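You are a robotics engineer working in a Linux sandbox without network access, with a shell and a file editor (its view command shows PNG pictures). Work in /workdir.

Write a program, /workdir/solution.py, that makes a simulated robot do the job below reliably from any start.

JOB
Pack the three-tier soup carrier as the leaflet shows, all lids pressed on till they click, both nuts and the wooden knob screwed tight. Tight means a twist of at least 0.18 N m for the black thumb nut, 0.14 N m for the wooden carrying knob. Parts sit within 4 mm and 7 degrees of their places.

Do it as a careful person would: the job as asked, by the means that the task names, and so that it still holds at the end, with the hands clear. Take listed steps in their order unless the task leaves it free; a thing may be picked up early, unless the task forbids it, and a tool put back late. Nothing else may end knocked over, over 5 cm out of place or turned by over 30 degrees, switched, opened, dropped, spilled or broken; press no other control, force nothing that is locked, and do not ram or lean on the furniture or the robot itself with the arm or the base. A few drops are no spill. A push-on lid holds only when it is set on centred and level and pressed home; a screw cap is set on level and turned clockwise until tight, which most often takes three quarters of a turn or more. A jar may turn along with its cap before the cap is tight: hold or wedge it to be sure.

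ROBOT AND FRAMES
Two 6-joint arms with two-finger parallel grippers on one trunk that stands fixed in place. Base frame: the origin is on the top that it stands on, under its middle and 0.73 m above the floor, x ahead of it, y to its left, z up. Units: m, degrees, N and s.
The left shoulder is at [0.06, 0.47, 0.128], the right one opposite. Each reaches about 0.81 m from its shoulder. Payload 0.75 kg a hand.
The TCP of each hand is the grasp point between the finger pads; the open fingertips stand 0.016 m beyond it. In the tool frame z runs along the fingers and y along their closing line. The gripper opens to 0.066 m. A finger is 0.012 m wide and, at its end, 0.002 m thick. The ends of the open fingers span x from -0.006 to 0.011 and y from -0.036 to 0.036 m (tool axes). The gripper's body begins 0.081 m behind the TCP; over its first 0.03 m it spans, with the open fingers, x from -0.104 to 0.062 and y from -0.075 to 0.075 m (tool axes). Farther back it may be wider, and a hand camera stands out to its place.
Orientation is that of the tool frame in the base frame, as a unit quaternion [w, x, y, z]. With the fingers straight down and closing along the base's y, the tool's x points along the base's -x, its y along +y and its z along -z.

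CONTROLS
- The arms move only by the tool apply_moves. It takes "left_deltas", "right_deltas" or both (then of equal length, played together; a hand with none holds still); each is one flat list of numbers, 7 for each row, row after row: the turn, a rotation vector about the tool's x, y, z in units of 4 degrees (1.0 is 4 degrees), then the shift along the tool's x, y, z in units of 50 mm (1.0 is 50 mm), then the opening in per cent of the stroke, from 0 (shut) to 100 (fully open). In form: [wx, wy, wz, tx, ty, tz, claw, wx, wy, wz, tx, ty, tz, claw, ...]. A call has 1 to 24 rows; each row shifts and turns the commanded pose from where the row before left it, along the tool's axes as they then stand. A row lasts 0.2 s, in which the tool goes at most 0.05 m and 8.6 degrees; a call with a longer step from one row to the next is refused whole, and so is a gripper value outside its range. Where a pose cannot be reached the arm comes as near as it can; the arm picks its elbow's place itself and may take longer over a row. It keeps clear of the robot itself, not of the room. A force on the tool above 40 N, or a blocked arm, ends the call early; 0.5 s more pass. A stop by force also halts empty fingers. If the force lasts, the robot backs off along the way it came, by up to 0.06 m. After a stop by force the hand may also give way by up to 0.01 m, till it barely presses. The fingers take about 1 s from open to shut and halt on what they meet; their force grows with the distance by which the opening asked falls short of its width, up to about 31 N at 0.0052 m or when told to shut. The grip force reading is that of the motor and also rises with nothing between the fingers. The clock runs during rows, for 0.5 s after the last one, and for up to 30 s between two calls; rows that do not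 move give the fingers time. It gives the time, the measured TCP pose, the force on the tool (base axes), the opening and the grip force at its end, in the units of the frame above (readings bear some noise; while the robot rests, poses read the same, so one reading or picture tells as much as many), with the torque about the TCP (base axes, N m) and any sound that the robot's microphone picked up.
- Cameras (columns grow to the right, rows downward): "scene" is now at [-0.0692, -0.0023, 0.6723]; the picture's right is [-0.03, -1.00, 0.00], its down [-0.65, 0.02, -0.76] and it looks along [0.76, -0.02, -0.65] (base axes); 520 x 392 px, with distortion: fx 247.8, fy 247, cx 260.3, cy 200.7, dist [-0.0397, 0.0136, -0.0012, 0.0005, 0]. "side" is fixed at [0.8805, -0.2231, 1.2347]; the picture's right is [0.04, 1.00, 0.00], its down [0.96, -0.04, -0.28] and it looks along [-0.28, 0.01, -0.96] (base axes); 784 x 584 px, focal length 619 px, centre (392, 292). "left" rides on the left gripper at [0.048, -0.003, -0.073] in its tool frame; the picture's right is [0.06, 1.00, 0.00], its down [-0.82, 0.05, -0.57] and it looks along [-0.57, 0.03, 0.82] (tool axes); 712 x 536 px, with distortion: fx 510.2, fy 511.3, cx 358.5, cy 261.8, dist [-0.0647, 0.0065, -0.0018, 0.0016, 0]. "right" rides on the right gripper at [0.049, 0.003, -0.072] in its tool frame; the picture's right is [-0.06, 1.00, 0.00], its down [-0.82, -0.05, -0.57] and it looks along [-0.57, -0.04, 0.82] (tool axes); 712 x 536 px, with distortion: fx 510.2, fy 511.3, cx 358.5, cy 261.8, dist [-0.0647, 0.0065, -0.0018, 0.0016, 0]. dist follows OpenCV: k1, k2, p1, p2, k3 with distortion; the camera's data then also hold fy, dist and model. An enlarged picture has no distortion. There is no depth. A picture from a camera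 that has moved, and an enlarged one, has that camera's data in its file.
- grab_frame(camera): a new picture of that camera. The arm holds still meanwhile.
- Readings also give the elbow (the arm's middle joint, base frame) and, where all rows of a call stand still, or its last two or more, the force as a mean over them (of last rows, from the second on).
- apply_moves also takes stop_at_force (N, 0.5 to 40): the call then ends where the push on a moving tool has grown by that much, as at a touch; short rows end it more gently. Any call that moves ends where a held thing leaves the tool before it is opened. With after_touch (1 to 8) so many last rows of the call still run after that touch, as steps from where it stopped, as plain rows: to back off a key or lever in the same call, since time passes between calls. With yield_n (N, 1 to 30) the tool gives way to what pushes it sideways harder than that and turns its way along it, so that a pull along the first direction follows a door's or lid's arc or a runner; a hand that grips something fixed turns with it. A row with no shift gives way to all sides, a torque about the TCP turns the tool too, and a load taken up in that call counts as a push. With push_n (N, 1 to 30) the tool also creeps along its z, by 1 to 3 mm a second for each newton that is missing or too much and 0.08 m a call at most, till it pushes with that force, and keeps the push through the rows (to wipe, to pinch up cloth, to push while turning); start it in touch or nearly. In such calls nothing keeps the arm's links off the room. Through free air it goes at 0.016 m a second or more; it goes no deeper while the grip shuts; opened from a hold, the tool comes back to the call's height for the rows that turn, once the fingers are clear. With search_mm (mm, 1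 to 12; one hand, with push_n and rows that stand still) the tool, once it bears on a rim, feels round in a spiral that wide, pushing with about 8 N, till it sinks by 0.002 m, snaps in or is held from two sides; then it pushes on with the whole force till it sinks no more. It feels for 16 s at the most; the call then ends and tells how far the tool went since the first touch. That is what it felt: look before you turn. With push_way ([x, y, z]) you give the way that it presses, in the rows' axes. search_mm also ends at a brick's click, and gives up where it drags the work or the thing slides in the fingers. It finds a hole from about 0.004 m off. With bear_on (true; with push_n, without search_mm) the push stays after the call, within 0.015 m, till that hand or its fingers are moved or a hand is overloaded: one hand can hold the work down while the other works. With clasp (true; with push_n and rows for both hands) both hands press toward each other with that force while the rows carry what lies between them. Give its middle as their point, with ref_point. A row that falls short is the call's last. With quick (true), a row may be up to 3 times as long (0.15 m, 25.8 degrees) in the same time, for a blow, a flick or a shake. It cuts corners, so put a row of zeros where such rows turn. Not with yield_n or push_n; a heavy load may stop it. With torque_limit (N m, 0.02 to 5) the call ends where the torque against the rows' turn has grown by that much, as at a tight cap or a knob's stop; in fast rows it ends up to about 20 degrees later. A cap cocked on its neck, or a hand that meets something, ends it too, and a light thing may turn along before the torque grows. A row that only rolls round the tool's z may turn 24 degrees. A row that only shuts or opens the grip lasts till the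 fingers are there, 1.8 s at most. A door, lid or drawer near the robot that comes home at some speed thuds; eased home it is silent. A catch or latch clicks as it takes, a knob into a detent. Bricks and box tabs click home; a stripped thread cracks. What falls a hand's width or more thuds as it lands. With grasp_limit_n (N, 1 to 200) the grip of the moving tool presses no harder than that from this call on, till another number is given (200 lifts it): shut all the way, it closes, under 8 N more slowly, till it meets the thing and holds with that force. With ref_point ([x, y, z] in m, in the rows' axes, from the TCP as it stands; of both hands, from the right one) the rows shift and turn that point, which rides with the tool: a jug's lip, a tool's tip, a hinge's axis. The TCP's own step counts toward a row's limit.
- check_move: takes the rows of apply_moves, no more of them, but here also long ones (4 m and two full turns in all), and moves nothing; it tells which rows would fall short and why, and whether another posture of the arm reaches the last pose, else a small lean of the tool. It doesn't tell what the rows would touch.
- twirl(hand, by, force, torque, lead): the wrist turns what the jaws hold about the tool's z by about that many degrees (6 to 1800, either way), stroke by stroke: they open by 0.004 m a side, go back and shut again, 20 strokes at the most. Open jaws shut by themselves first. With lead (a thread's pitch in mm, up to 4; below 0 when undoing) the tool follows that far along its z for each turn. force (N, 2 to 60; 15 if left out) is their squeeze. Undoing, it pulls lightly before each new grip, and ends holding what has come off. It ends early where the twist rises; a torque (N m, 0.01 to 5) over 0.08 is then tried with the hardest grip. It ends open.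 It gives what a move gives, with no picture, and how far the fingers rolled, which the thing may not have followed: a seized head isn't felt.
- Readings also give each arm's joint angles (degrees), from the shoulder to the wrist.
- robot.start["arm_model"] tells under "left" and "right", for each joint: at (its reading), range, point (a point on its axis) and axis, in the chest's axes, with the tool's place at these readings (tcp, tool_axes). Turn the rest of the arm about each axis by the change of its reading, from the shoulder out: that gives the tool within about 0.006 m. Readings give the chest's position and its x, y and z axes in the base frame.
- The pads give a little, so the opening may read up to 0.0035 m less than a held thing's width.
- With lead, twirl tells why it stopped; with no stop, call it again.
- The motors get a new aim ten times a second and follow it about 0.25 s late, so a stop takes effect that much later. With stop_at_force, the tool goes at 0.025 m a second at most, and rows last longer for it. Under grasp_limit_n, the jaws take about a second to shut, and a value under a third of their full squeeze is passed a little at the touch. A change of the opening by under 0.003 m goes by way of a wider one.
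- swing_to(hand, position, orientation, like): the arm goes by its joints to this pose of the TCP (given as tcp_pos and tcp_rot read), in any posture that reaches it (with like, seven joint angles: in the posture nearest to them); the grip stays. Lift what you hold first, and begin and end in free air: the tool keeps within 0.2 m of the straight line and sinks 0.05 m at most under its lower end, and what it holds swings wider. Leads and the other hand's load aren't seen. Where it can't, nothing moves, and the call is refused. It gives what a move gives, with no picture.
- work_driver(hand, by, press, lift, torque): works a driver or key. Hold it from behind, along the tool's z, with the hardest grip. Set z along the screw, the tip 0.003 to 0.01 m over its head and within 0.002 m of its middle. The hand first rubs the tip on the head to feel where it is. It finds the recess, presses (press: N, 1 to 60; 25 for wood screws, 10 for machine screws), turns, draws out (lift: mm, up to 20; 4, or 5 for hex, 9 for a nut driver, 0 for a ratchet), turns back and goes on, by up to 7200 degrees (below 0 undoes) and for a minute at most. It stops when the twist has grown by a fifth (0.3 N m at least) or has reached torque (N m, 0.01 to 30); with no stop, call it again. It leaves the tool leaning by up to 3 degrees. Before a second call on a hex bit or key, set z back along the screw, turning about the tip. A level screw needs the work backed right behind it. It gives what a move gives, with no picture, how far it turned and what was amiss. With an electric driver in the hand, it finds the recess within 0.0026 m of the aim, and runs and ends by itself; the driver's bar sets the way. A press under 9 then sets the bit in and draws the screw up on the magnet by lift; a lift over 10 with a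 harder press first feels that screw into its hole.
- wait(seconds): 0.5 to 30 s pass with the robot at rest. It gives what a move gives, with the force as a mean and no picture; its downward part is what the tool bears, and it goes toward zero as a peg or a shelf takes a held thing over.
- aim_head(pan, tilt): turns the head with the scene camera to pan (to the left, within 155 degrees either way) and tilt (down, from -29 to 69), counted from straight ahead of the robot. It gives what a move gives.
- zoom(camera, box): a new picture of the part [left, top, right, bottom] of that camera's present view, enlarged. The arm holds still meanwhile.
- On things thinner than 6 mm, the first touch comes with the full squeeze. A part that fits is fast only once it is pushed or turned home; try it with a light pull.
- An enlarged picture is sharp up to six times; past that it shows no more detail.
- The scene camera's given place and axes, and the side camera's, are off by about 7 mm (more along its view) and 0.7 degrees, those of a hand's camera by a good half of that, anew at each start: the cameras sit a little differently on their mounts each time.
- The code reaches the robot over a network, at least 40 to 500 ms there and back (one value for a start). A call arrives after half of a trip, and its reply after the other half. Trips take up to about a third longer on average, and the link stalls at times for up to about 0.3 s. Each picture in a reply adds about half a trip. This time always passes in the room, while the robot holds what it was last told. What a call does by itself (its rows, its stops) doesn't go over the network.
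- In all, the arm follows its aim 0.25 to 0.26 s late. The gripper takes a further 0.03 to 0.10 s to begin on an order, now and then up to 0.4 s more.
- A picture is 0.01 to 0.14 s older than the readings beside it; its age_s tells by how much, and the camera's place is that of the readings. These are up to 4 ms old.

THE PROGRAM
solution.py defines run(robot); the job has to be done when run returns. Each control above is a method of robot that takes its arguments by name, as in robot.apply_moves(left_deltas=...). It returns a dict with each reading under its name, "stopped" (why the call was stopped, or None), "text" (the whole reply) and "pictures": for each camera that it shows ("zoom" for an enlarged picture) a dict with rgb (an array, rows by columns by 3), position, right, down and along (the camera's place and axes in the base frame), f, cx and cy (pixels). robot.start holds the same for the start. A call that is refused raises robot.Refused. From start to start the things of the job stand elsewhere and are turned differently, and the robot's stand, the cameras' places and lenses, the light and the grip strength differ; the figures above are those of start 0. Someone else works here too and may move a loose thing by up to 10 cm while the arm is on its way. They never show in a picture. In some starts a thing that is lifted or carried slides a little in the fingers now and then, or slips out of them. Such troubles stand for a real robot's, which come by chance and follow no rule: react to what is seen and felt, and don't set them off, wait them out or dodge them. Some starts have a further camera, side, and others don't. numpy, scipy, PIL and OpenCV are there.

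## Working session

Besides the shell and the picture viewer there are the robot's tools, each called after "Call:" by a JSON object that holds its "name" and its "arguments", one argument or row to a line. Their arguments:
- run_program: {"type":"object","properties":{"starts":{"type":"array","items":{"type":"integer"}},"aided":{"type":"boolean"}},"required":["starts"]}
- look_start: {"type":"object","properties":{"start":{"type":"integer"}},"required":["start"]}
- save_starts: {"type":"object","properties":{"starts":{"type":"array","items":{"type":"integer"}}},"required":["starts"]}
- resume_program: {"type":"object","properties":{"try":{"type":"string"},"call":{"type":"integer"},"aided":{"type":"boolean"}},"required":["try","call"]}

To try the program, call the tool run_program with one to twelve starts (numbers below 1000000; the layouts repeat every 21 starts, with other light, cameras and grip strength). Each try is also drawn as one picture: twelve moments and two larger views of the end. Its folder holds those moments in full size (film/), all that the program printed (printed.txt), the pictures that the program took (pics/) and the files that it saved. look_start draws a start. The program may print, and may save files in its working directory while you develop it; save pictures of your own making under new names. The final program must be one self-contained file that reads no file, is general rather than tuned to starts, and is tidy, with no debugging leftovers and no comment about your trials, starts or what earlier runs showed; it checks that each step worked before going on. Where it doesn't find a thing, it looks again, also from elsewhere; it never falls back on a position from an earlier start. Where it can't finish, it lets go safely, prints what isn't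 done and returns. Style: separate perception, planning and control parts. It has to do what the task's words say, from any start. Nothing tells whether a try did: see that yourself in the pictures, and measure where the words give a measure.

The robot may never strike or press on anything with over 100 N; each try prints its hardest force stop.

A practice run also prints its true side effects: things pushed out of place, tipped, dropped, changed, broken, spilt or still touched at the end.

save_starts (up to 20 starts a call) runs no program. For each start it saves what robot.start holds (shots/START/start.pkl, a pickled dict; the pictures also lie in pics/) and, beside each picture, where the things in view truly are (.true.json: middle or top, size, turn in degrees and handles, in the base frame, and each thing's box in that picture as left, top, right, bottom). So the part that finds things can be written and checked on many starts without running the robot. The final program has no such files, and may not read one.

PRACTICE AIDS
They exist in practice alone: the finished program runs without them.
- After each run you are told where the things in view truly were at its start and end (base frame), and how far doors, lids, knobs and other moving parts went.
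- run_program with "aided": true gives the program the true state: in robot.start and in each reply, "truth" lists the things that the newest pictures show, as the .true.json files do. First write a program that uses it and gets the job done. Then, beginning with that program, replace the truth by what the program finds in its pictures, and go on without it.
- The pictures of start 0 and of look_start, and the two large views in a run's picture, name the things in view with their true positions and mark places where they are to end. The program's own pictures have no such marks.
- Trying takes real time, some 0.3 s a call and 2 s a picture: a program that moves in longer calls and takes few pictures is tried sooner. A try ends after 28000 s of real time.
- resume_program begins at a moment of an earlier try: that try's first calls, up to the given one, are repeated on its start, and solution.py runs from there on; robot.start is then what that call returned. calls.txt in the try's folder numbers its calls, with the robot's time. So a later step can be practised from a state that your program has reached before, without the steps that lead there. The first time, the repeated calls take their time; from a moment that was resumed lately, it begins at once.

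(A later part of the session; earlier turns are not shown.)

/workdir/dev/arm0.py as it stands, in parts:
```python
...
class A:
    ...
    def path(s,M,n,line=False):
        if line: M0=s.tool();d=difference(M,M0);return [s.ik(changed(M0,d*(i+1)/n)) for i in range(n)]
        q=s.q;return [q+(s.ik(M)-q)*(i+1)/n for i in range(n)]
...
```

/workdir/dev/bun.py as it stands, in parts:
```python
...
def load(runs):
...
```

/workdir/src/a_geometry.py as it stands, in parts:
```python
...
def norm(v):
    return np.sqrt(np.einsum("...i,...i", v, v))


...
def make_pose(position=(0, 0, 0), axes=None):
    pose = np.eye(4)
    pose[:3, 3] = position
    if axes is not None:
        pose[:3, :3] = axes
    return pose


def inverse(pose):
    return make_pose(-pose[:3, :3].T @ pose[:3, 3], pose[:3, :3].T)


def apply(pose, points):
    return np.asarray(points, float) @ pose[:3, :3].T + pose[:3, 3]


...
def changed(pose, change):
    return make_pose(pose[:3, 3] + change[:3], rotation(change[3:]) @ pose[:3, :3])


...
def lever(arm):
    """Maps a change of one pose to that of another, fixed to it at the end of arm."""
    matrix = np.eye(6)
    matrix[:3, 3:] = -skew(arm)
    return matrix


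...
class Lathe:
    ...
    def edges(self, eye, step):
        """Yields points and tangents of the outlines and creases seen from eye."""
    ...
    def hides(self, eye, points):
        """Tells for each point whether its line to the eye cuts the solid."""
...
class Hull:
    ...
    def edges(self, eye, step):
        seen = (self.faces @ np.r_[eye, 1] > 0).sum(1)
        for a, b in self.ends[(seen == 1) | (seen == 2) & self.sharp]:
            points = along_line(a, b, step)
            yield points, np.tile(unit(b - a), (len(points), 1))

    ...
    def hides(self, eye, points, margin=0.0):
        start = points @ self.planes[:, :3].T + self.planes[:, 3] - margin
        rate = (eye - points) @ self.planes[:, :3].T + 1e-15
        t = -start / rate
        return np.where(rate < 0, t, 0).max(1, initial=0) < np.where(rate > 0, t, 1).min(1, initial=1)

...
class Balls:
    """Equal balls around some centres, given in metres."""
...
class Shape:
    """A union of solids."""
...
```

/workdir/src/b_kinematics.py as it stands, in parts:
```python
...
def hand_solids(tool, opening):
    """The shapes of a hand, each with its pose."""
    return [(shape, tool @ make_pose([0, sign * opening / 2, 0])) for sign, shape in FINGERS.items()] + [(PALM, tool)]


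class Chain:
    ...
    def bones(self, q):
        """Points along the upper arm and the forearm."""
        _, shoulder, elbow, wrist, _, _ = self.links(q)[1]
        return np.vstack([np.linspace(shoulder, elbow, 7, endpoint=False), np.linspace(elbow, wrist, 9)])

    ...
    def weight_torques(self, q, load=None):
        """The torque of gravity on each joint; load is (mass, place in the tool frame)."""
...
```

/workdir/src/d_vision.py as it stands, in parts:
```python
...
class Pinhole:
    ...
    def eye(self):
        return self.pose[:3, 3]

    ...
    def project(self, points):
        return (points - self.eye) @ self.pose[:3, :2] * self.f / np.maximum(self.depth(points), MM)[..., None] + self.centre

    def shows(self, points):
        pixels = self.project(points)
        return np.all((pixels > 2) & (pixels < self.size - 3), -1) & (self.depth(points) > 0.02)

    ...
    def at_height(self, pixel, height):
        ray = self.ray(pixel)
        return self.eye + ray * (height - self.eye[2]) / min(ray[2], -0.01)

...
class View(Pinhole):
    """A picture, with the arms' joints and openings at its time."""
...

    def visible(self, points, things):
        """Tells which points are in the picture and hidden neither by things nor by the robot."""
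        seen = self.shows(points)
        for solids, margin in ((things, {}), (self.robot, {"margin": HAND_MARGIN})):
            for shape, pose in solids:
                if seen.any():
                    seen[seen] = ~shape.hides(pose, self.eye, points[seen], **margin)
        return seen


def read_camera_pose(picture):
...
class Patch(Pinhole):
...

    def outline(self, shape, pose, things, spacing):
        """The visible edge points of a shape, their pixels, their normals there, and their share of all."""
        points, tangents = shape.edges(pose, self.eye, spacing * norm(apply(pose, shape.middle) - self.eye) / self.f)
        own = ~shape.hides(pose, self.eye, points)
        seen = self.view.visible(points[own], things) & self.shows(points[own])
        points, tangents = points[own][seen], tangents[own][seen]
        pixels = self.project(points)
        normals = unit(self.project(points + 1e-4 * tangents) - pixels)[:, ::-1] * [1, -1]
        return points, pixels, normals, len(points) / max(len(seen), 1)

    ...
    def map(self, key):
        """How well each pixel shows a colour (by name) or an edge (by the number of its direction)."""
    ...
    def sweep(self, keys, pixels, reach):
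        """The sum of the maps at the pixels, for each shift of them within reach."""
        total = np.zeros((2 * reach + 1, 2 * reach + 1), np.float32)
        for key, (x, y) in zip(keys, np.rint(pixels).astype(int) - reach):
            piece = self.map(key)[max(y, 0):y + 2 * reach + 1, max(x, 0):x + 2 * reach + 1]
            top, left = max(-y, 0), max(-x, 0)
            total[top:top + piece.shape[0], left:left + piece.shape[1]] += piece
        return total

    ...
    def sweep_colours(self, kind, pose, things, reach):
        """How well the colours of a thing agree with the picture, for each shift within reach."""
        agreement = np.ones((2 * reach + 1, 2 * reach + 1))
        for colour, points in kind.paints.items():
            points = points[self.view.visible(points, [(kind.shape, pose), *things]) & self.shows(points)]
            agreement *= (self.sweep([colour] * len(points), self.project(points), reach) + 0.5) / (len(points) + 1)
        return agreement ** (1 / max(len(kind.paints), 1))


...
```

```bash
cd /workdir && cat dev/k0.py dev/arm0.py dev/exp_survey.py dev/exp_servo.py dev/stair.py dev/tr.py mont.py
```

```text
import numpy as np, pickle
from scipy.spatial.transform import Rotation as Rot
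D=np.pi/180
def rot(v): return Rot.from_rotvec(v).as_matrix()
def logr(R): return Rot.from_matrix(R).as_rotvec()
def rx(a): c,s=np.cos(a),np.sin(a); return np.array([[1,0,0],[0,c,-s],[0,s,c]])
def ry(a): c,s=np.cos(a),np.sin(a); return np.array([[c,0,s],[0,1,0],[-s,0,c]])
def rz(a): c,s=np.cos(a),np.sin(a); return np.array([[c,-s,0],[s,c,0],[0,0,1]])
def T(R,p):
    M=np.eye(4);M[:3,:3]=R;M[:3,3]=p;return M
def quat(q): return Rot.from_quat([q[1],q[2],q[3],q[0]]).as_matrix()
L1=np.hypot(0.05955,0.3);A0=np.arctan2(0.05955,0.3);L2=0.3;L3=0.19974
TOOL=np.array([[0,0,1],[0,1,0],[-1,0,0]],float)
SH={'left':np.array([.06,.47,.1279]),'right':np.array([.06,-.47,.1279])}
def qof(r,h):
    a=np.array(r[h+'_joint angles'])[[0,1,3,4,5,6]]*D
    return a*([-1,1,1,-1,1,-1] if h=='left' else 1)
def fk(q,h,full=False):
    R1=rz(q[0]);R2=R1@ry(q[1]);E=SH[h]+R2@[0.05955,0,0.3]
    R3=R2@ry(q[2]-np.pi/2);W=E+R3[:,0]*L2
    R4=R3@rx(q[3]);R5=R4@ry(q[4]);R6=R5@rx(q[5])
    M=T(R6@TOOL,W+R6[:,0]*L3)
    if full: return M,np.array([SH[h],SH[h],E,W,W,W]),np.array([[0,0,1],R1[:,1],R1[:,1],R3[:,0],R4[:,1],R5[:,0]])
    return M
def jac(q,h):
    M,P,A=fk(q,h,True)
    return np.vstack([np.cross(A,M[:3,3]-P).T,A.T])
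def ik(M,h):
    R6=M[:3,:3]@TOOL.T;w=M[:3,3]-R6[:,0]*L3-SH[h]
    a=np.arctan2(w[1],w[0]);r=np.hypot(w[0],w[1]);d=np.hypot(r,w[2])
    if d>L1+L2: return None
    b=np.arccos((L1**2+d*d-L2**2)/(2*L1*d));c=np.arccos((d*d-L1**2-L2**2)/(2*L1*L2))
    q2=np.arctan2(r,w[2])-b-A0;q3=c+A0
    N=(rz(a)@ry(q2+q3-np.pi/2)).T@R6
    g=1 if N[2,0]<0 else -1
    return np.array([a,q2,q3,np.arctan2(g*N[1,0],-g*N[2,0]),g*np.arccos(np.clip(N[0,0],-1,1)),np.arctan2(g*N[0,1],g*N[0,2])])
def pose(h,p,tilt=0,roll=0,az=0):
    a=np.arctan2(p[1]-SH[h][1],p[0]-SH[h][0])+az*D
    return T(rz(a)@ry((90-tilt)*D)@rx(roll*D)@TOOL,p)
class Bot:
    def __init__(s,robot):
        s.r=robot;s.last=robot.start;s.log=[]
        s.cmd={h:T(quat(s.last[h+'_tcp_rot']),s.last[h+'_tcp_pos']) for h in SH};s.claw={h:100 for h in SH}
    def note(s,tag,r):
        s.log.append(dict(tag=tag,cmd={h:s.cmd[h].copy() for h in SH},r=r))
        if 'clock' in r: s.last=r
        if r['stopped']: print(tag,'STOP',r['stopped'])
        return r
    def swing(s,h,M):
        q=Rot.from_matrix(M[:3,:3]).as_quat()
        s.cmd[h]=M.copy()
        return s.note('swing '+h,s.r.swing_to(hand=h,position=list(map(float,M[:3,3])),orientation=[float(q[i]) for i in(3,0,1,2)]))
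    def rows(s,h,M,n=1):
        q0=ik(s.cmd[h],h);q1=ik(M,h)
        while True:
            P=[s.cmd[h]]+[fk(q0+(q1-q0)*(i+1)/n,h) for i in range(n)]
            rows=[]
            for A,B in zip(P,P[1:]):
                X=np.linalg.inv(A)@B;rows.append(np.r_[logr(X[:3,:3])/(4*D),X[:3,3]/.05,s.claw[h]])
            rows=np.array(rows)
            if np.linalg.norm(rows[:,:3],axis=1).max()<2.1 and np.linalg.norm(rows[:,3:6],axis=1).max()<.98: return rows
            n+=1
    def go(s,tg,n=1,**kw):
        n=max(len(s.rows(h,M,n)) for h,M in tg.items())
        R={h:s.rows(h,M,n) for h,M in tg.items()}
        for i in range(0,n,24):
            r=s.r.apply_moves(**{h+'_deltas':R[h][i:i+24].ravel().tolist() for h in R},**kw)
        s.cmd.update(tg)
        return s.note('go',r)
    def pic(s,c): return s.note('pic '+c,s.r.grab_frame(camera=c))
    def zoom(s,c,box): return s.note('zoom '+c,s.r.zoom(camera=c,box=[int(b) for b in box]))
    def save(s): pickle.dump((s.r.start,s.log),open('log.pkl','wb'))
import cv2
def proj(p,X):
    R=np.array([p['right'],p['down'],p['along']]);x=(np.atleast_2d(X)-p['position'])@R.T
    K=np.array([[p['f'],0,p['cx']],[0,p.get('fy',p['f']),p['cy']],[0,0,1]])
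    return cv2.projectPoints(x,np.zeros(3),np.zeros(3),K,np.array(p.get('dist',np.zeros(5)),float))[0][:,0]
import sys;sys.path.insert(0,'/workdir/src');sys.path.insert(0,'/workdir/dev')
from b_kinematics import *
import k0,pickle
CAL=dict(left=[0.581,0.352,0.602,-1.799,-3.651,3.002,0,-0.018,-0.129,-0.163,0.085,0.274,-13.58,2.854,2.958,-0.032,0.041,0.064],right=[0.9,-0.154,0.227,-3.172,-0.44,3.542,0.0,0.003,-0.035,-0.041,-0.2,0.452,-1.817,2.747,0.827,-0.539,0.133,0.098])
class A:
    def __init__(s,b,h):
        s.b=b;s.h=h;s.c=Chain(k0.SH[h]);s.x=np.array(CAL[h]);s.qc=k0.ik(b.cmd[h],h);s.way=np.zeros(6);s.claw=100
        s.B=make_pose(k0.SH[h]+s.x[12:15]*MM,rotation(s.x[15:18]*DEG))@make_pose(-k0.SH[h])
    @property
    def q(s):
        r=s.b.last;q=k0.qof(r,s.h);M=make_pose(r[s.h+'_tcp_pos'],k0.quat(r[s.h+'_tcp_rot']));w=np.array([10]*3+[.7]*3)
        J=s.c.jacobian(q)*w[:,None];return q+np.linalg.solve(J.T@J+np.eye(6),J.T@(difference(M,s.c.tool(q))*w))
    def off(s,q): return (s.x[:6]+s.x[6:12]*s.c.weight_torques(q))*DEG
    def tool(s): q=s.q;return s.B@s.c.tool(q+s.off(q))
    def ik(s,M): q=s.c.joints(inverse(s.B)@M);return q-s.off(q)
    def lag(s,q,way):
        t=s.c.weight_torques(q)
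        return (way*(np.array([.1,.15,.1,.22,.2,.2])+np.array([0,.085,.085,0,0,0])*abs(t))-np.array([0,.125,.12,.7,.9,0])*t)*DEG
    def rows(s,Q,relax=0):
        prev=s.q;C=[]
        for q in Q:
            s.way=np.where(abs(q-prev)>.02*DEG,np.sign(q-prev),0);prev=q;C.append(q+s.lag(q,s.way))
        if relax: C+=[C[-1]]*(relax-1)+[q+s.lag(q,0*s.way)]
        R=[]
        for c in C:
            X=inverse(s.c.tool(s.qc))@s.c.tool(c);s.qc=c;R+=[*(rotation_vector(X[:3,:3])/4/DEG),*(X[:3,3]/.05),s.claw]
        s.b.cmd[s.h]=s.c.tool(s.qc)
        return [float(v) for v in R]
    def count(s,M): d=difference(M,s.tool());return int(max(norm(d[:3])/.028,abs(s.ik(M)-s.q).max()/5/DEG,norm(d[3:])/6/DEG))+1
    def path(s,M,n,line=False):
        if line: M0=s.tool();d=difference(M,M0);return [s.ik(changed(M0,d*(i+1)/n)) for i in range(n)]
        q=s.q;return [q+(s.ik(M)-q)*(i+1)/n for i in range(n)]
def go(tg,n=1,relax=0,line=False,tag='go',**kw):
    n=max([n]+[a.count(M) for a,M in tg.items()]);P={a:a.path(M,n,line) for a,M in tg.items()}
    for i in range(0,n,20):
        b=list(tg)[0].b;q0={a.h:a.q for a in tg}
        r=b.note(tag,b.r.apply_moves(**{a.h+'_deltas':a.rows(P[a][i:i+20],relax if i+20>=n else 0) for a in tg},**kw))
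        b.log[-1].update(q0=q0,qd={a.h:P[a][i:i+20][-1] for a in tg},qc={a.h:a.qc for a in tg},q={a.h:a.q for a in tg},err={a.h:difference(a.tool(),M) for a,M in tg.items()})
    return r
import sys,time; sys.path.insert(0,'/workdir/dev');sys.path.insert(0,'/workdir/src')
from b_kinematics import *
import k0
from k0 import Bot,pose
LOOKS=[((.28,-.28),0,70,.37),((.42,-.46),-20,65,.36),((.62,-.42),0,55,.39),((.50,-.40),-85,50,.42),((.62,-.18),0,50,.42),((.60,0),-10,38,.50),((.40,-.05),10,55,.41),((.42,-.15),70,50,.42)]
def look(h,t,az,el,d):
    s=1 if h=='right' else -1
    t=np.array([t[0],t[1]*s,0]);a=np.arctan2(t[1]-k0.SH[h][1],t[0]-.06)+s*az*DEG
    R=rz_ry(a,(55-el)*DEG);c=t-d*np.array([np.cos(a)*np.cos(el*DEG),np.sin(a)*np.cos(el*DEG),-np.sin(el*DEG)])
    return make_pose(c-R@[.048,0,-.073],R)
def rz_ry(a,t): return rot_z(a)@rot_y(np.pi-t)
def run(robot):
    b=Bot(robot)
    b.note('head',robot.aim_head(pan=0,tilt=48))
    rest={h:pose(h,[.25,.40*s,.27],15) for h,s in(('left',1),('right',-1))}
    for h in rest: b.swing(h,rest[h])
    p=b.pic('scene')['pictures']['scene']
    for c,w in(((.57,.33),.25),((.57,0),.23),((.57,-.33),.25),((.31,.3),.26),((.31,-.3),.26)):
        c=np.array([*c,.02]);u=k0.proj(p,c)[0];r=p['f']*w/((c-p['position'])@p['along'])
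        b.zoom('scene',[u[0]-r,u[1]-.754*r,u[0]+r,u[1]+.754*r])
    for l in LOOKS:
        b.go({h:look(h,*l) for h in rest});b.note('wait',robot.wait(seconds=.5))
        for h in rest: b.pic(h)
    if robot.start['head pan, tilt'][0] in(-1.5,-1.7,-1.3):
        M={'left':pose('left',[.66,.40,.20],35,0),'right':pose('right',[.55,-.35,.12],3,30)}
        b.go({h:shifted(M[h],[0,0,.05]) for h in M});b.go(M);q={h:k0.ik(M[h],h) for h in M}
        amp=np.array([.6,1.5,1.2,.8,.8,.8])*DEG
        for s in np.r_[np.linspace(0,1,6),np.linspace(1,-1,31),np.linspace(-1,1,31),-1,1,-1,0]:
            b.go({h:k0.fk(q[h]+amp*s,h) for h in M});b.log[-1]['tag']='stair'
            if abs(s)==1:
                for i in range(2): b.note('rest',robot.wait(seconds=2))
    b.save()
if __name__=='__main__':
    for l in LOOKS: M=look('right',*l);print(M[:3,3].round(3),(k0.ik(M,'right')/DEG).round())
import sys,time; sys.path.insert(0,'/workdir/dev');sys.path.insert(0,'/workdir/src')
from stair import *
from k0 import pose
def run(robot):
    r=robot.start;C={h:Chain(k0.SH[h]) for h in SIDES};qc={h:fq(r,h) for h in SIDES};log=[];rng=np.random.default_rng(int(r['left_tcp_pos'][1]*1e4))
    def lag(h,q,way):
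        t=C[h].weight_torques(q)
        return (way*(np.array([.1,.15,.1,.22,.2,.2])+np.array([0,.085,.085,0,0,0])*abs(t))-np.array([0,.125,.12,.7,.9,0])*t)*DEG
    def send(tag,P,**k):
        nonlocal r
        A={};q0={h:fq(r,h) for h in SIDES}
        for h in P:
            A[h+'_deltas']=R=[]
            for c in P[h]:
                X=inverse(C[h].tool(qc[h]))@C[h].tool(c);qc[h]=c;R+=[*map(float,rotation_vector(X[:3,:3])/4/DEG),*map(float,X[:3,3]/.05),100]
        r=robot.apply_moves(**A) if P else robot.wait(seconds=.5)
        if r['stopped']: print(tag,r['stopped'])
        log.append(dict(tag=tag,P=P,q0=q0,q={h:fq(r,h) for h in SIDES},r=r,**k))
    Q={'left':C['left'].joints(pose('left',[.66,.40,.22],35,0)),'right':C['right'].joints(pose('right',[.55,-.35,.12],3,30))}
    s=np.linspace(0,1,21)[1:];s=s*s*(3-2*s)
    for U in({h:C[h].joints(pose(h,[.45,y,.27],10)) for h,y in(('left',.38),('right',-.38))},Q):
        send('go',{h:[qc[h]+(U[h]+lag(h,U[h],0)-qc[h])*x for x in s] for h in Q})
    for h in Q:
        M=C[h].tool(qc[h]);x=Rotation.from_matrix(M[:3,:3]).as_quat();t=r['clock'];q0=fq(r,h)
        r=robot.swing_to(hand=h,position=M[:3,3].tolist(),orientation=x[[3,0,1,2]].tolist());print(r['clock']-t,(fq(r,h)-q0)/DEG,r['stopped'])

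    A=dict(qc)
    for i in range(12): send('AB',{h:[A[h]+(i%2-.5)*np.array([1,2.5,2,1,1,1])*DEG]*3 for h in Q})
    for name,d in(('x1',[.0005,0,0,0,0,0]),('z1',[0,0,.0005,0,0,0]),('z4',[0,0,.002,0,0,0]),('z12',[0,0,.006,0,0,0]),('rz',[0,0,0,0,0,.002]),('0',[0]*6)):
        for i in range(10): send(name,{h:[C[h].joints(changed(C[h].tool(A[h]),np.array(d)*(-1)**i))] for h in Q})
    for i in range(10): send('0x4',{h:[A[h]]*4 for h in Q})
    for i in range(10): send('j2',{h:[A[h]+(i%2-.5)*np.array([0,2.5,0,0,0,0])*DEG] for h in Q})
    for i in range(30): send('y',{h:[C[h].joints(shifted(C[h].tool(A[h]),[0,i*.0003,0]))] for h in Q})
    pickle.dump(log,open('log.pkl','wb'))
import sys;sys.path.insert(0,'/workdir/dev');sys.path.insert(0,'/workdir/src')
from b_kinematics import *
import k0,pickle
np.set_printoptions(precision=2,suppress=True,linewidth=220)
def fq(r,h):
    c=Chain(k0.SH[h]);q=k0.qof(r,h);M=make_pose(r[h+'_tcp_pos'],k0.quat(r[h+'_tcp_rot']));w=np.array([10]*3+[.7]*3+[10]*3)
    T,P,A=c.links(q);Je=np.zeros((3,6));Je[:,:2]=np.cross(A[:2],P[2]-P[0]).T
    J=np.vstack([c.jacobian(q),Je])*w[:,None];return q+np.linalg.solve(J.T@J+np.eye(6),J.T@(np.r_[difference(M,T),r[h+'_elbow']-P[2]]*w))
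if __name__=='__main__':
  W,H=300,200;im=np.full((H*6,W*6,3),255,'u1');row=0
  for s,h in((0,'left'),(0,'right'),(2,'right')):
    st,log=pickle.load(open(f'/workdir/runs/009_start{s}/log.pkl','rb'))
    L=[l for l in log if l['tag'] in('stair','rest')]
    q=np.array([fq(l['r'],h) for l in L]);qc=np.array([k0.ik(l['cmd'][h],h) for l in L]);tau=np.array([k0.jac(a,h).T@np.r_[l['r'][h+'_ft_force'],l['r'][h+'_ft_torque']] for a,l in zip(q,L)])
    print(s,h,qc[0]/DEG,Chain(k0.SH[h]).weight_torques(q[0]))
    for j in range(6):
        x=(qc[:,j]-qc[0,j])/DEG;a=abs(x).max()
        for k,y in enumerate([(qc[:,j]-q[:,j])/DEG,tau[:,j]]):
            lo,hi=y.min(),y.max();P=np.c_[j*W+W/2+x/a*W*.45,(row+k)*H+H*.95-(y-lo)/(hi-lo)*H*.8].astype(int)
            cv2.polylines(im,[P],False,(200,100,0) if k==0 else (0,150,0))
            for p,l in zip(P,L): cv2.circle(im,p,2,(0,0,255) if l['tag']=='rest' else (0,0,0),-1)
            cv2.putText(im,f'{s}{h[0]} j{j+1} +-{a:.1f} {"lag" if k==0 else "tau"} {lo:.2f}..{hi:.2f}',(j*W+5,(row+k)*H+15),0,.5,0)
    row+=2
  cv2.imwrite('/workdir/v/a.png',im)
import json,glob
def truth(s):
    U={}
    for f in glob.glob(f'/workdir/shots/{s%21}/pics/*.true.json'):
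        for t in json.load(open(f))['things']: U[t['name'],tuple(t['centre'])]=t
    return list(U.values())
import sys,cv2,numpy as np,os
# usage: mont.py out cols scale files...
out,cols,scale=sys.argv[1],int(sys.argv[2]),float(sys.argv[3])
ims=[]
for f in sys.argv[4:]:
    im=cv2.imread(f)
    im=cv2.resize(im,None,fx=scale,fy=scale,interpolation=cv2.INTER_AREA)
    cv2.putText(im,os.path.basename(f)[:-4],(3,14),0,0.5,(0,255,255),1)
    ims.append(im)
h=max(i.shape[0] for i in ims);w=max(i.shape[1] for i in ims)
rows=(len(ims)+cols-1)//cols
M=np.zeros((rows*h,cols*w,3),np.uint8)
for k,i in enumerate(ims):
    M[k//cols*h:k//cols*h+i.shape[0],k%cols*w:k%cols*w+i.shape[1]]=i
cv2.imwrite(out,M)
```

View /workdir/start0/pics/000_side.png

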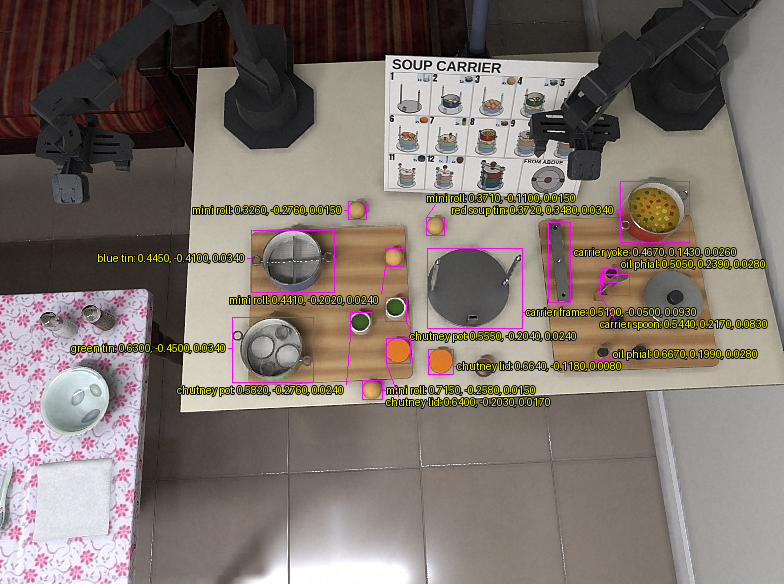

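View /workdir/start0/pics/000_scene.png

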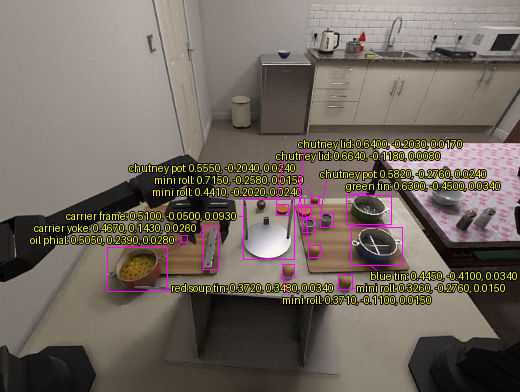

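```bash
cd /workdir && ls runs/009_start7/pics | grep png | head -40 && python mont.py v/a.png 3 0.8 $(ls runs/009_start7/pics/*zoom*.png) $(ls runs/009_start7/pics/*scene*.png | tail -1)
```

```text
000_left.png
000_right.png
000_scene.png
000_side.png
004_scene.png
005_zoom.png
006_zoom.png
007_zoom.png
008_zoom.png
009_zoom.png
012_left.png
013_right.png
017_left.png
018_right.png
021_left.png
022_right.png
026_left.png
027_right.png
031_left.png
032_right.png
035_left.png
036_right.png
040_left.png
041_right.png
044_left.png
045_right.png
```

View /workdir/v/a.png

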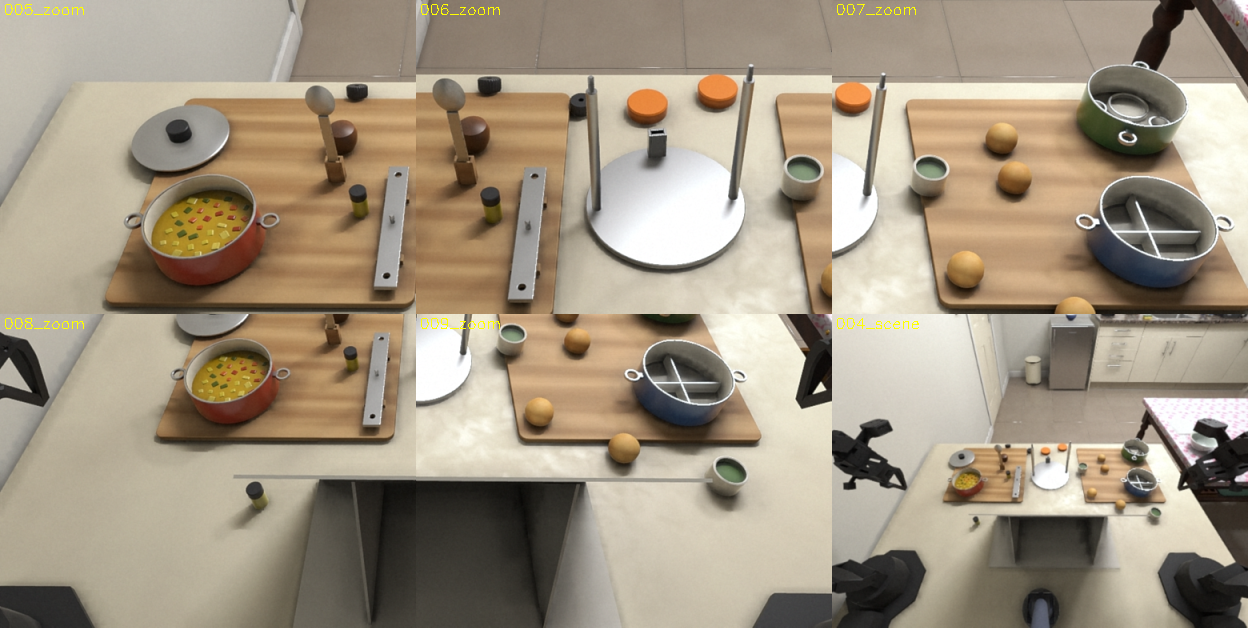

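```bash
cd /workdir && python mont.py v/a.png 4 0.5 $(ls runs/009_start7/pics/*left*.png | tail -8) $(ls runs/009_start7/pics/*right*.png | tail -8)
```

```text
(no output)
```

View /workdir/v/a.png

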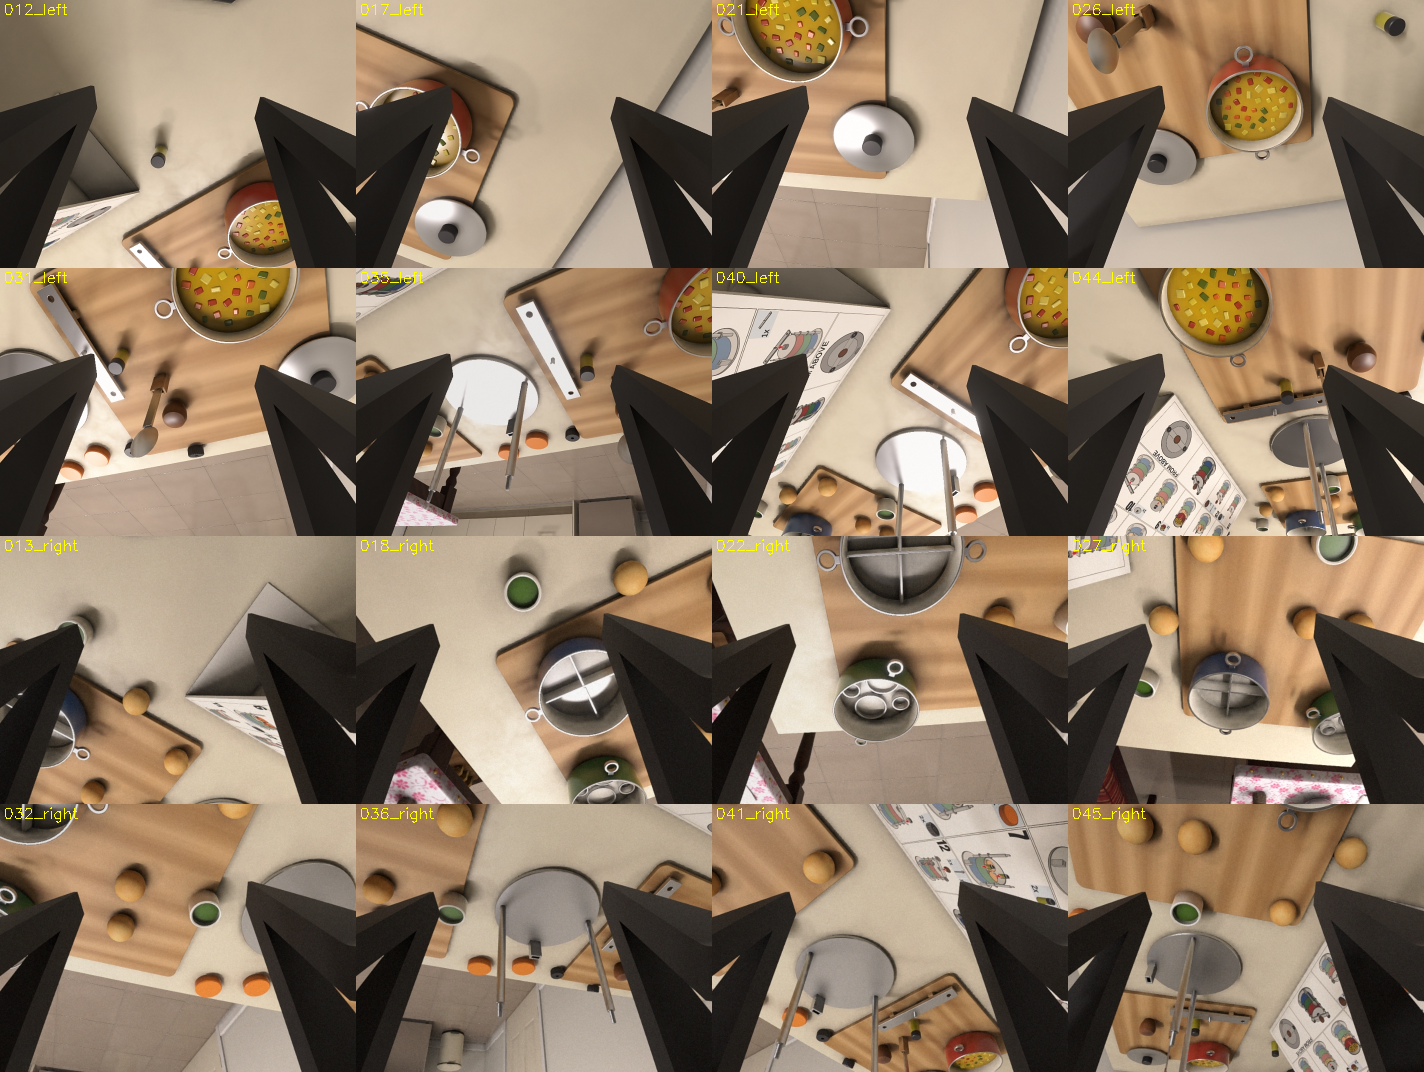

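```bash
cd /workdir && python - <<'EOF'
import re
s=open('src/d_vision.py').read()
s=s.replace('''            piece = self.map(key)[max(y, 0):y + 2 * reach + 1, max(x, 0):x + 2 * reach + 1]
''','''            piece = self.map(key)[max(y, 0):max(y + len(total), 0), max(x, 0):max(x + len(total), 0)]
''')
s=s.replace('''    def outline(self, shape, pose, things, spacing):
        """The visible edge points of a shape, their pixels, their normals there, and their share of all."""
        points, tangents = shape.edges(pose, self.eye, spacing * norm(apply(pose, shape.middle) - self.eye) / self.f)
        own = ~shape.hides(pose, self.eye, points)
        seen = self.view.visible(points[own], things) & self.shows(points[own])
''','''    def visible(self, points, things):
        """Tells which points the patch shows past the things; with None for things, all count as shown."""
        return np.ones(len(points), bool) if things is None else self.view.visible(points, things) & self.shows(points)

    def outline(self, shape, pose, things, spacing):
        """The visible edge points of a shape, their pixels, their normals there, and their share of all."""
        points, tangents = shape.edges(pose, self.eye, spacing * norm(apply(pose, shape.middle) - self.eye) / self.f)
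        own = ~shape.hides(pose, self.eye, points)
        seen = self.visible(points[own], things)
''')
s=s.replace('''            points = points[self.view.visible(points, [(kind.shape, pose), *things]) & self.shows(points)]
''','''            points = apply(pose, points)
            points = points[~kind.shape.hides(pose, self.eye, points) & self.visible(points, things)]
''')
open('src/d_vision.py','w').write(s)
EOF
cat > src/e_belief.py <<'EOF'
from d_vision import *

# =============================================================================
# Perception: what is known of the arms, the cameras and the things
# =============================================================================

USUAL_TORQUES = np.array([0, 6.0, 3.5, 0, 0.2, 0])
DRIFT_SPAN = 0.5


def sigmas(across, height, tilt, turn):
    """The uncertainty of a pose, from millimetres and degrees."""
    return np.array([across * MM, across * MM, height * MM, tilt * DEG, tilt * DEG, turn * DEG])


class Placed:
    """Something with an uncertain pose, fixed to a parent or else to the table."""

    parent = None
    first_sigmas = np.zeros(6)

    def __init__(self, relative=None, parent=None):
        self.relative, self.parent = relative, parent

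    @property
    def pose(self):
        return self.parent.pose @ self.relative if self.parent else self.relative

    def slopes(self, size):
        """How the pose changes with the filter's unknowns."""
        if self.parent:
            axes = self.parent.pose[:3, :3]
            slopes = lever(axes @ self.relative[:3, 3]) @ self.parent.slopes(size)
        else:
            axes, slopes = np.eye(3), np.zeros((6, size))
        slopes[:, self.slots] = np.kron(np.eye(2), axes)
        return slopes

    def correct(self, change):
        if self.relative is not None:
            self.relative = changed(self.relative, change)


class Thing(Placed):
    def __init__(self, kind):
        super().__init__()
        self.kind, self.name = kind, kind.name

    @property
    def found(self):
        return self.relative is not None

    @property
    def middle(self):
        return apply(self.pose, self.kind.shape.middle)

    def rides_on(self, other):
        return self is other or self.parent is other or isinstance(self.parent, Thing) and self.parent.rides_on(other)


class Camera(Placed):
    def __init__(self, name, relative, parent=None):
        super().__init__(relative, parent)
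        self.name, self.read_mount, self.table_colour = name, relative, None
        self.first_sigmas = sigmas(5, 5, 0.4, 0.4) if parent else sigmas(9, 9, 0.7, 0.7)


class ArmModel:
    """Where a hand truly is, given the joint readings q.

    The unknowns are the joints' offsets, their give under load, the base's
    pose, and a remainder that drifts as the arm moves.
    """

    drift_sigmas = sigmas(0.4, 0.4, 0.08, 0.08)
    first_sigmas = np.r_[np.array([1, 0.5, 0.5, 3, 3, 3]) * DEG, np.array([0, 0.05, 0.1, 0.3, 0.3, 0]) * DEG,
                         sigmas(7, 4, 0.4, 0.1), drift_sigmas]

    def __init__(self, chain, q):
        self.chain, self.q, self.opening, self.load = chain, q, FULL_OPENING, None
        self.errors = np.zeros(len(self.first_sigmas))
        self.correct(self.errors)

    def correct(self, change):
        self.errors = self.errors + change
        shoulder = make_pose(self.chain.shoulder)
        self.base = changed(shoulder, self.errors[12:18]) @ inverse(shoulder)
        self.pose = self.tool(self.q)

    def strain(self, q):
        return self.chain.weight_torques(q, self.load) - USUAL_TORQUES

    def offsets(self, q):
        return self.errors[:6] + self.errors[6:12] * self.strain(q)

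    def tool(self, q):
        return changed(self.base @ self.chain.tool(q + self.offsets(q)), self.errors[18:])

    def joints(self, tool):
        """The readings at which the tool truly has that pose, or None if it cannot."""
        q = self.chain.joints(inverse(self.base) @ changed(tool, -self.errors[18:]))
        if q is not None:
            q = q - self.offsets(q - self.errors[:6])
            if np.all((q > JOINT_LOW) & (q < JOINT_HIGH)):
                return q
        return None

    def slopes(self, size):
        jacobian = self.chain.jacobian(self.q + self.offsets(self.q))
        slopes = np.zeros((6, size))
        slopes[:, self.slots] = np.c_[jacobian, jacobian * self.strain(self.q),
                                      lever(self.pose[:3, 3] - self.chain.shoulder), np.eye(6)]
        return slopes

    def solids(self):
        """The hand's and the arm's shapes, each with its pose."""
        return [*hand_solids(self.pose, self.opening), (Shape(Balls(self.chain.bones(self.q), LINK_RADIUS)), self.base)]


class Filter:
    """An extended Kalman filter over the errors of all its members."""

    def __init__(self, members):
        self.members, self.size = members, 0
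        for member in members:
            member.slots = slice(self.size, self.size + len(member.first_sigmas))
            self.size = member.slots.stop
        self.covariance = np.diag(np.concatenate([member.first_sigmas for member in members]) ** 2)

    def loosen(self, member, spread):
        self.covariance[member.slots, member.slots] += np.diag(spread ** 2)

    def forget(self, member, spread):
        self.covariance[member.slots] = self.covariance[:, member.slots] = 0
        self.loosen(member, spread)

    def move(self, arm, q, opening):
        kept = np.exp(-norm(q - arm.q) / DRIFT_SPAN)
        drift = slice(arm.slots.stop - 6, arm.slots.stop)
        self.covariance[drift] *= kept
        self.covariance[:, drift] *= kept
        self.covariance[drift, drift] += np.diag(arm.drift_sigmas ** 2) * (1 - kept ** 2)
        arm.q, arm.opening = q, opening
        arm.correct(np.r_[np.zeros(18), (kept - 1) * arm.errors[18:]])

    def between(self, one, other):
        """How one pose changes against another with the unknowns."""
        slopes = one.slopes(self.size)
        return slopes - lever(one.pose[:3, 3] - other.pose[:3, 3]) @ other.slopes(self.size) if other else slopes

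    def doubt(self, one, other):
        """The standard deviations of one pose against another."""
        slopes = self.between(one, other)
        return np.sqrt(np.diag(slopes @ self.covariance @ slopes.T))

    def attach(self, thing, parent):
        """Makes a thing ride with a new parent from where it is."""
        origin = parent.pose if parent else np.eye(4)
        transition = np.eye(self.size)
        transition[thing.slots] = np.kron(np.eye(2), origin[:3, :3].T) @ self.between(thing, parent)
        self.covariance = transition @ self.covariance @ transition.T
        thing.relative, thing.parent = inverse(origin) @ thing.pose, parent

    def update(self, slopes, prior, change, information):
        """Takes in a change that was fitted under a prior, with the information that the fit had."""
        cross = self.covariance @ slopes.T
        correction = cross @ np.linalg.solve(prior, change)
        gained = cross @ np.linalg.solve(np.eye(len(change)) + information @ prior, information) @ cross.T
        self.covariance -= (gained + gained.T) / 2
        for member in self.members:
            member.correct(correction[member.slots])

    def measure(self, slopes, change, noise):
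        """Takes in a measured change."""
        prior = slopes @ self.covariance @ slopes.T + np.diag(noise ** 2)
        self.update(slopes, prior, change, np.diag(1e4 / noise ** 2))
EOF
cat dev/par.json; python - <<'EOF'
import pickle,numpy as np
st,log=pickle.load(open('/workdir/runs/009_start7/log.pkl','rb'))
print([k for k in st]); 
print({k:(v if k!='rgb' else v.shape) for k,v in st['pictures']['left'].items()})
print([l['tag'] for l in log][:16])
print({k:(v if k!='rgb' else v.shape) for k,v in log[4]['r']['pictures']['zoom'].items()})
print(log[9]['r']['text'])
print(st['arm_model']['left'])
EOF
```

```text
{"t_ro": 60.5, "t_ri": 57.3, "t_zb": 4.4, "t_fl": 5.0, "t_ei": 7.4, "t_eo": 10.2, "t_e0": 37.0, "t_e1": 41.8, "b_w": 1.25, "b_h": 24.4, "g_x": 28.0, "g_i": 22.3, "g_o": 25.4, "g_h": 10.2, "g_y": 39.2, "g_pi": 10.8, "g_po": 14.0, "g_ph": 16.0, "r_s": 31.2, "n_r": 14.4, "n_i": 3.0, "n_h": 14.4, "n_t": 13.6, "k_r0": 13.0, "k_r1": 18.0, "k_z1": 12.2, "k_r2": 19.0, "k_z2": 24.0, "k_r3": 15.9, "k_z3": 31.0, "k_r4": 9.0, "k_z4": 33.8, "s_p": 56.4, "s_z0": 5.0, "s_z1": 7.1, "s_r": 60.3, "s_k": 14.0, "s_h": 24.2, "f_sh": 169.8, "f_sx": 10.0, "f_s0": -79.4, "f_s1": -68.3, "f_sz": 42.0, "f_w": 2.6, "y_t": 4.6, "y_h": 4.2, "y_s": 15.2, "p_z": 26.9, "p_r": 9.4, "m_r0": 14.6, "m_r1": 18.9, "m_r2": 19.5, "m_r3": 17.1, "m_r4": 12.0}['stopped', 'text', 'clock', 'left_tcp_pos', 'left_tcp_rot', 'left_ft_force', 'left_ft_torque', 'left_opening', 'left_gripper_force', 'left_joint angles', 'left_elbow', 'right_tcp_pos', 'right_tcp_rot', 'right_ft_force', 'right_ft_torque', 'right_opening', 'right_gripper_force', 'right_joint angles', 'right_elbow', 'chest position', 'chest axes', 'head pan, tilt', 'pictures', 'arm_model']
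{'position': array([0.2842, 0.1162, 0.3377]), 'right': array([-0.054 ,  0.9984,  0.0126]), 'down': array([0.8231, 0.0374, 0.5667]), 'along': array([ 0.5653,  0.041 , -0.8239]), 'f': 510.2, 'cx': 358.5, 'cy': 261.8, 'fy': 511.3, 'dist': array([-0.0647,  0.0065, -0.0018,  0.0016,  0.    ]), 'model': 'radial', 'age_s': 0.128, 'rgb': (536, 712, 3)}
['head', 'swing left', 'swing right', 'pic scene', 'zoom scene', 'zoom scene', 'zoom scene', 'zoom scene', 'zoom scene', 'go', 'wait', 'pic left', 'pic right', 'go', 'wait', 'pic left']
{'position': array([-7.570e-02,  1.000e-04,  6.608e-01]), 'right': array([ 0.0016, -1.    ,  0.    ]), 'down': array([-0.743 , -0.0012, -0.6693]), 'along': array([ 0.6693,  0.0011, -0.743 ]), 'f': 927.6, 'cx': 600.7, 'cy': 250.4, 'age_s': 0.098, 'rgb': (392, 520, 3)}
clock: 6.7
left_tcp_pos: [0.2042, 0.3473, 0.26]
left_tcp_rot: [-0.128, 0.345, 0.929, 0.048]
left_ft_force: [-3.6, 3.0, -5.2]
left_ft_torque: [-0.13, -0.06, -0.05]
left_opening: 0.066
left_gripper_force: 0.1
left_joint angles: [40.4, -21.7, 0.0, 107.2, -0.1, 110.2, -0.4]
left_elbow: [0.018, 0.5061, 0.429]
right_tcp_pos: [0.2024, -0.3453, 0.2596]
right_tcp_rot: [-0.127, -0.345, 0.929, -0.047]
right_ft_force: [-3.7, -2.9, -5.2]
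right_ft_torque: [0.12, -0.08, 0.01]
right_opening: 0.066
right_gripper_force: 0.0
right_joint angles: [41.2, -21.7, 0.0, 107.3, 0.1, 110.1, 0.3]
right_elbow: [0.018, -0.5069, 0.4291]
left joints allow a turn about the tool's z of: [170.0, -170.0]
right joints allow a turn about the tool's z of: [170.0, -170.0]
chest position: [-0.0, -0.0, 0.128]
chest axes: [[1.0, 0.0, 0.0], [0.0, 1.0, 0.0], [0.0, 0.0, 1.0]]
head pan, tilt: [0.1, 48.0]
{'at': [52.21, 19.62, 0.0, 56.23, 0.12, 105.14, 51.88], 'range': [[-175.0, 175.0], [-104.0, 70.0], [0.0, 0.0], [2.0, 178.0], [-175.0, 175.0], [-105.0, 126.0], [-175.0, 175.0]], 'point': [[0.06, 0.47, -0.048], [0.06, 0.47, 0.0], [0.06, 0.47, 0.0], [0.1561, 0.3461, 0.2626], [0.2749, 0.1928, 0.3115], [0.3343, 0.1162, 0.336], [0.3331, 0.1174, 0.2312]], 'axis': [[0.0, 0.0, -1.0], [0.7903, 0.6127, 0.0], [0.0, 0.0, 0.0], [0.7903, 0.6127, 0.0], [-0.5941, 0.7663, -0.2445], [0.7906, 0.6123, -0.0021], [0.0122, -0.0122, 0.9999]], 'slides': [False, False, False, False, False, False, False], 'tcp': [0.332, 0.1186, 0.1363], 'tool_axes': [[-0.9999, 0.0054, 0.0114], [0.0056, 0.9999, 0.0122], [-0.0114, 0.0122, -0.9999]]}
```

```bash
cd /workdir && cat > dev/tri.py <<'EOF'
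import sys;sys.path.insert(0,'/workdir/dev');sys.path.insert(0,'/workdir/src')
from d_vision import *
import k0,pickle,arm0
from stair import fq
st,log=pickle.load(open('/workdir/runs/009_start0/log.pkl','rb'))
class B: pass
b=B();b.cmd=log[3]['cmd'];A={h:arm0.A(b,h) for h in SIDES};V=[]
for l in log:
    if 'clock' in l['r']: b.last=l['r']
    if l['tag'] in('pic left','pic right'):
        h=l['tag'][4:];v=View(l['r']['pictures'][h],None,None);a=A[h];v.pose=a.tool()@inverse(a.c.tool(a.q))@v.read_pose;V.append(v)
for i,v in enumerate(V): cv2.imwrite(f'/tmp/u{i:02d}.png',v.rgb[...,::-1])
EOF
python dev/tri.py; python mont.py v/a.png 2 1 runs/009_start7/pics/0{12_left,13_right,40_left,44_left}.png
```

```text
(no output)
```

View /workdir/v/a.png

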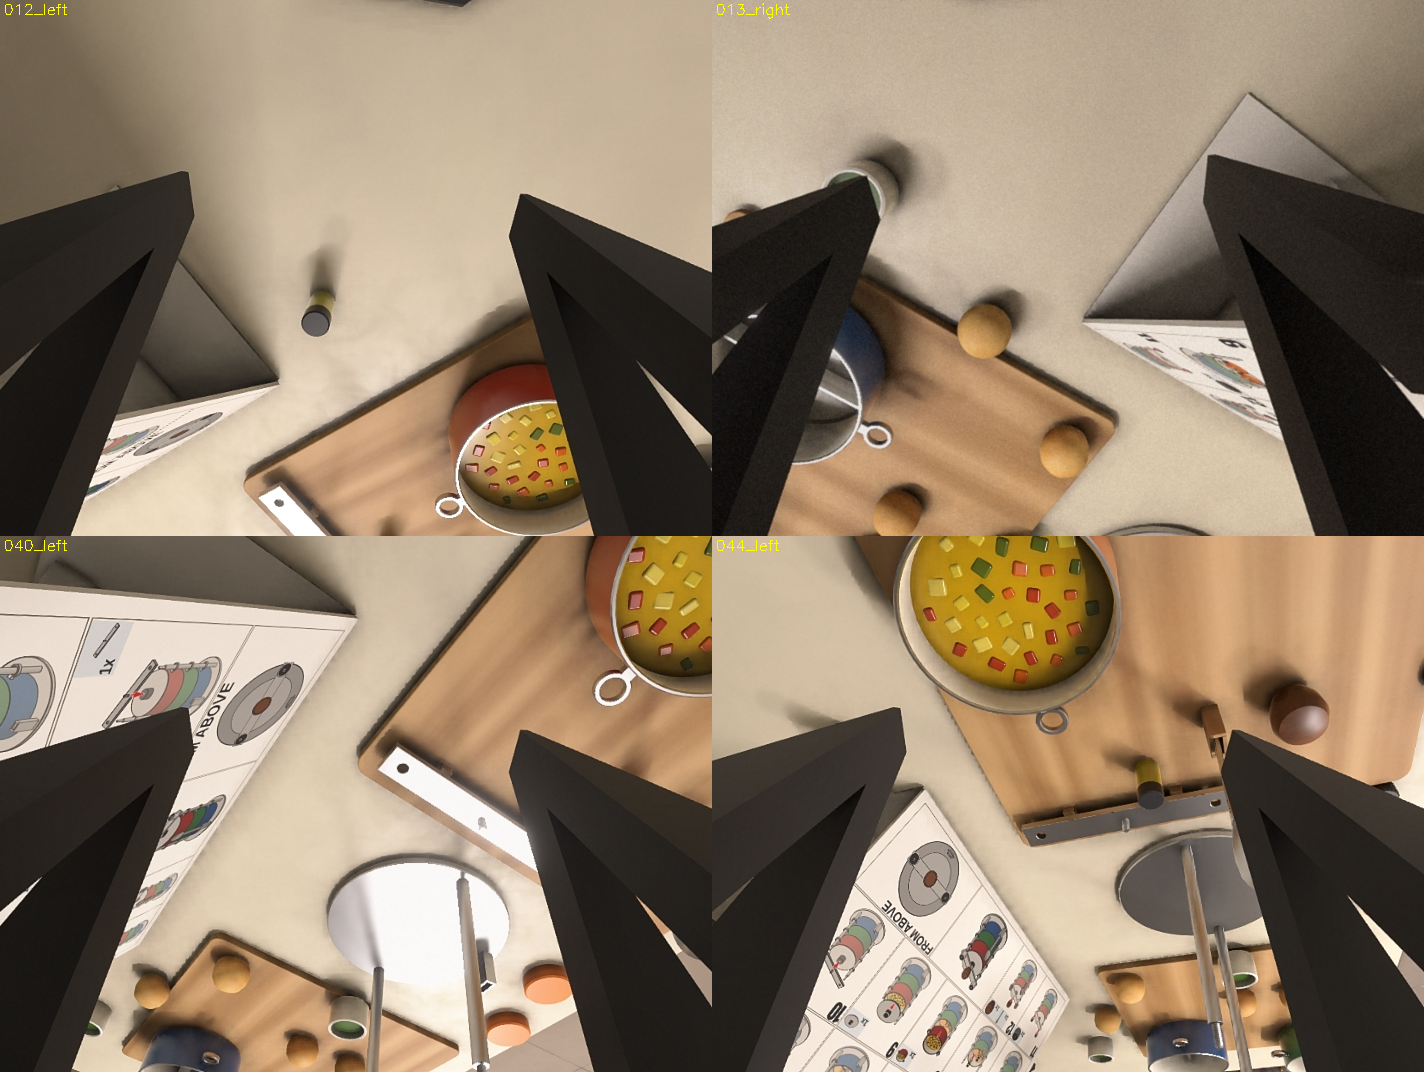

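```bash
cd /workdir && cat > dev/ortho.py <<'EOF'
import sys;sys.path.insert(0,'/workdir/dev');sys.path.insert(0,'/workdir/src')
from d_vision import *
import pickle
ims=[]
for s in(0,3,7,8,11,13):
    st,log=pickle.load(open(f'/workdir/runs/009_start{s}/log.pkl','rb'))
    V=[View(list(l['r']['pictures'].values())[0],None,None) for l in log[3:9]]
    x,y=np.mgrid[.8:-.0:-.002,.65:-.65:-.002];P=np.stack([x,y,0*x+.004],-1);im=np.zeros((*x.shape,3),'u1')
    for v in V:
        m=v.shows(P);im[m]=cv2.remap(v.rgb,v.project(P).astype('f4'),None,cv2.INTER_LINEAR)[m]
    ims.append(im)
    if s==7:
        a=V[4].at_height(np.array([400,207.5]),.003);b=V[5].at_height(np.array([211,210]),.003);print(a,b,norm(a-b))
        for h in(.2,.22,.24,.26): a=V[4].at_height(np.array([292.5,203.75]),h);b=V[5].at_height(np.array([368.75,208.75]),h);print(a,b,norm(a-b))
cv2.imwrite('/workdir/v/a.png',np.vstack([np.hstack(ims[i:i+2]) for i in(0,2,4)])[...,::-1])
EOF
python dev/ortho.py
```

```text
[0.30294373 0.16247534 0.003     ] [ 0.30101018 -0.25557992  0.003     ] 0.41805973725888856
[0.192519   0.19305466 0.2       ] [ 0.1893994  -0.29387211  0.2       ] 0.4869367649409352
[0.18087755 0.18467989 0.22      ] [ 0.17789335 -0.28111291  0.22      ] 0.46580235674037374
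[0.1692361  0.17630512 0.24      ] [ 0.1663873 -0.2683537  0.24     ] 0.44466794853981234
[0.15759465 0.16793035 0.26      ] [ 0.15488125 -0.25559449  0.26      ] 0.42353354033925095
```

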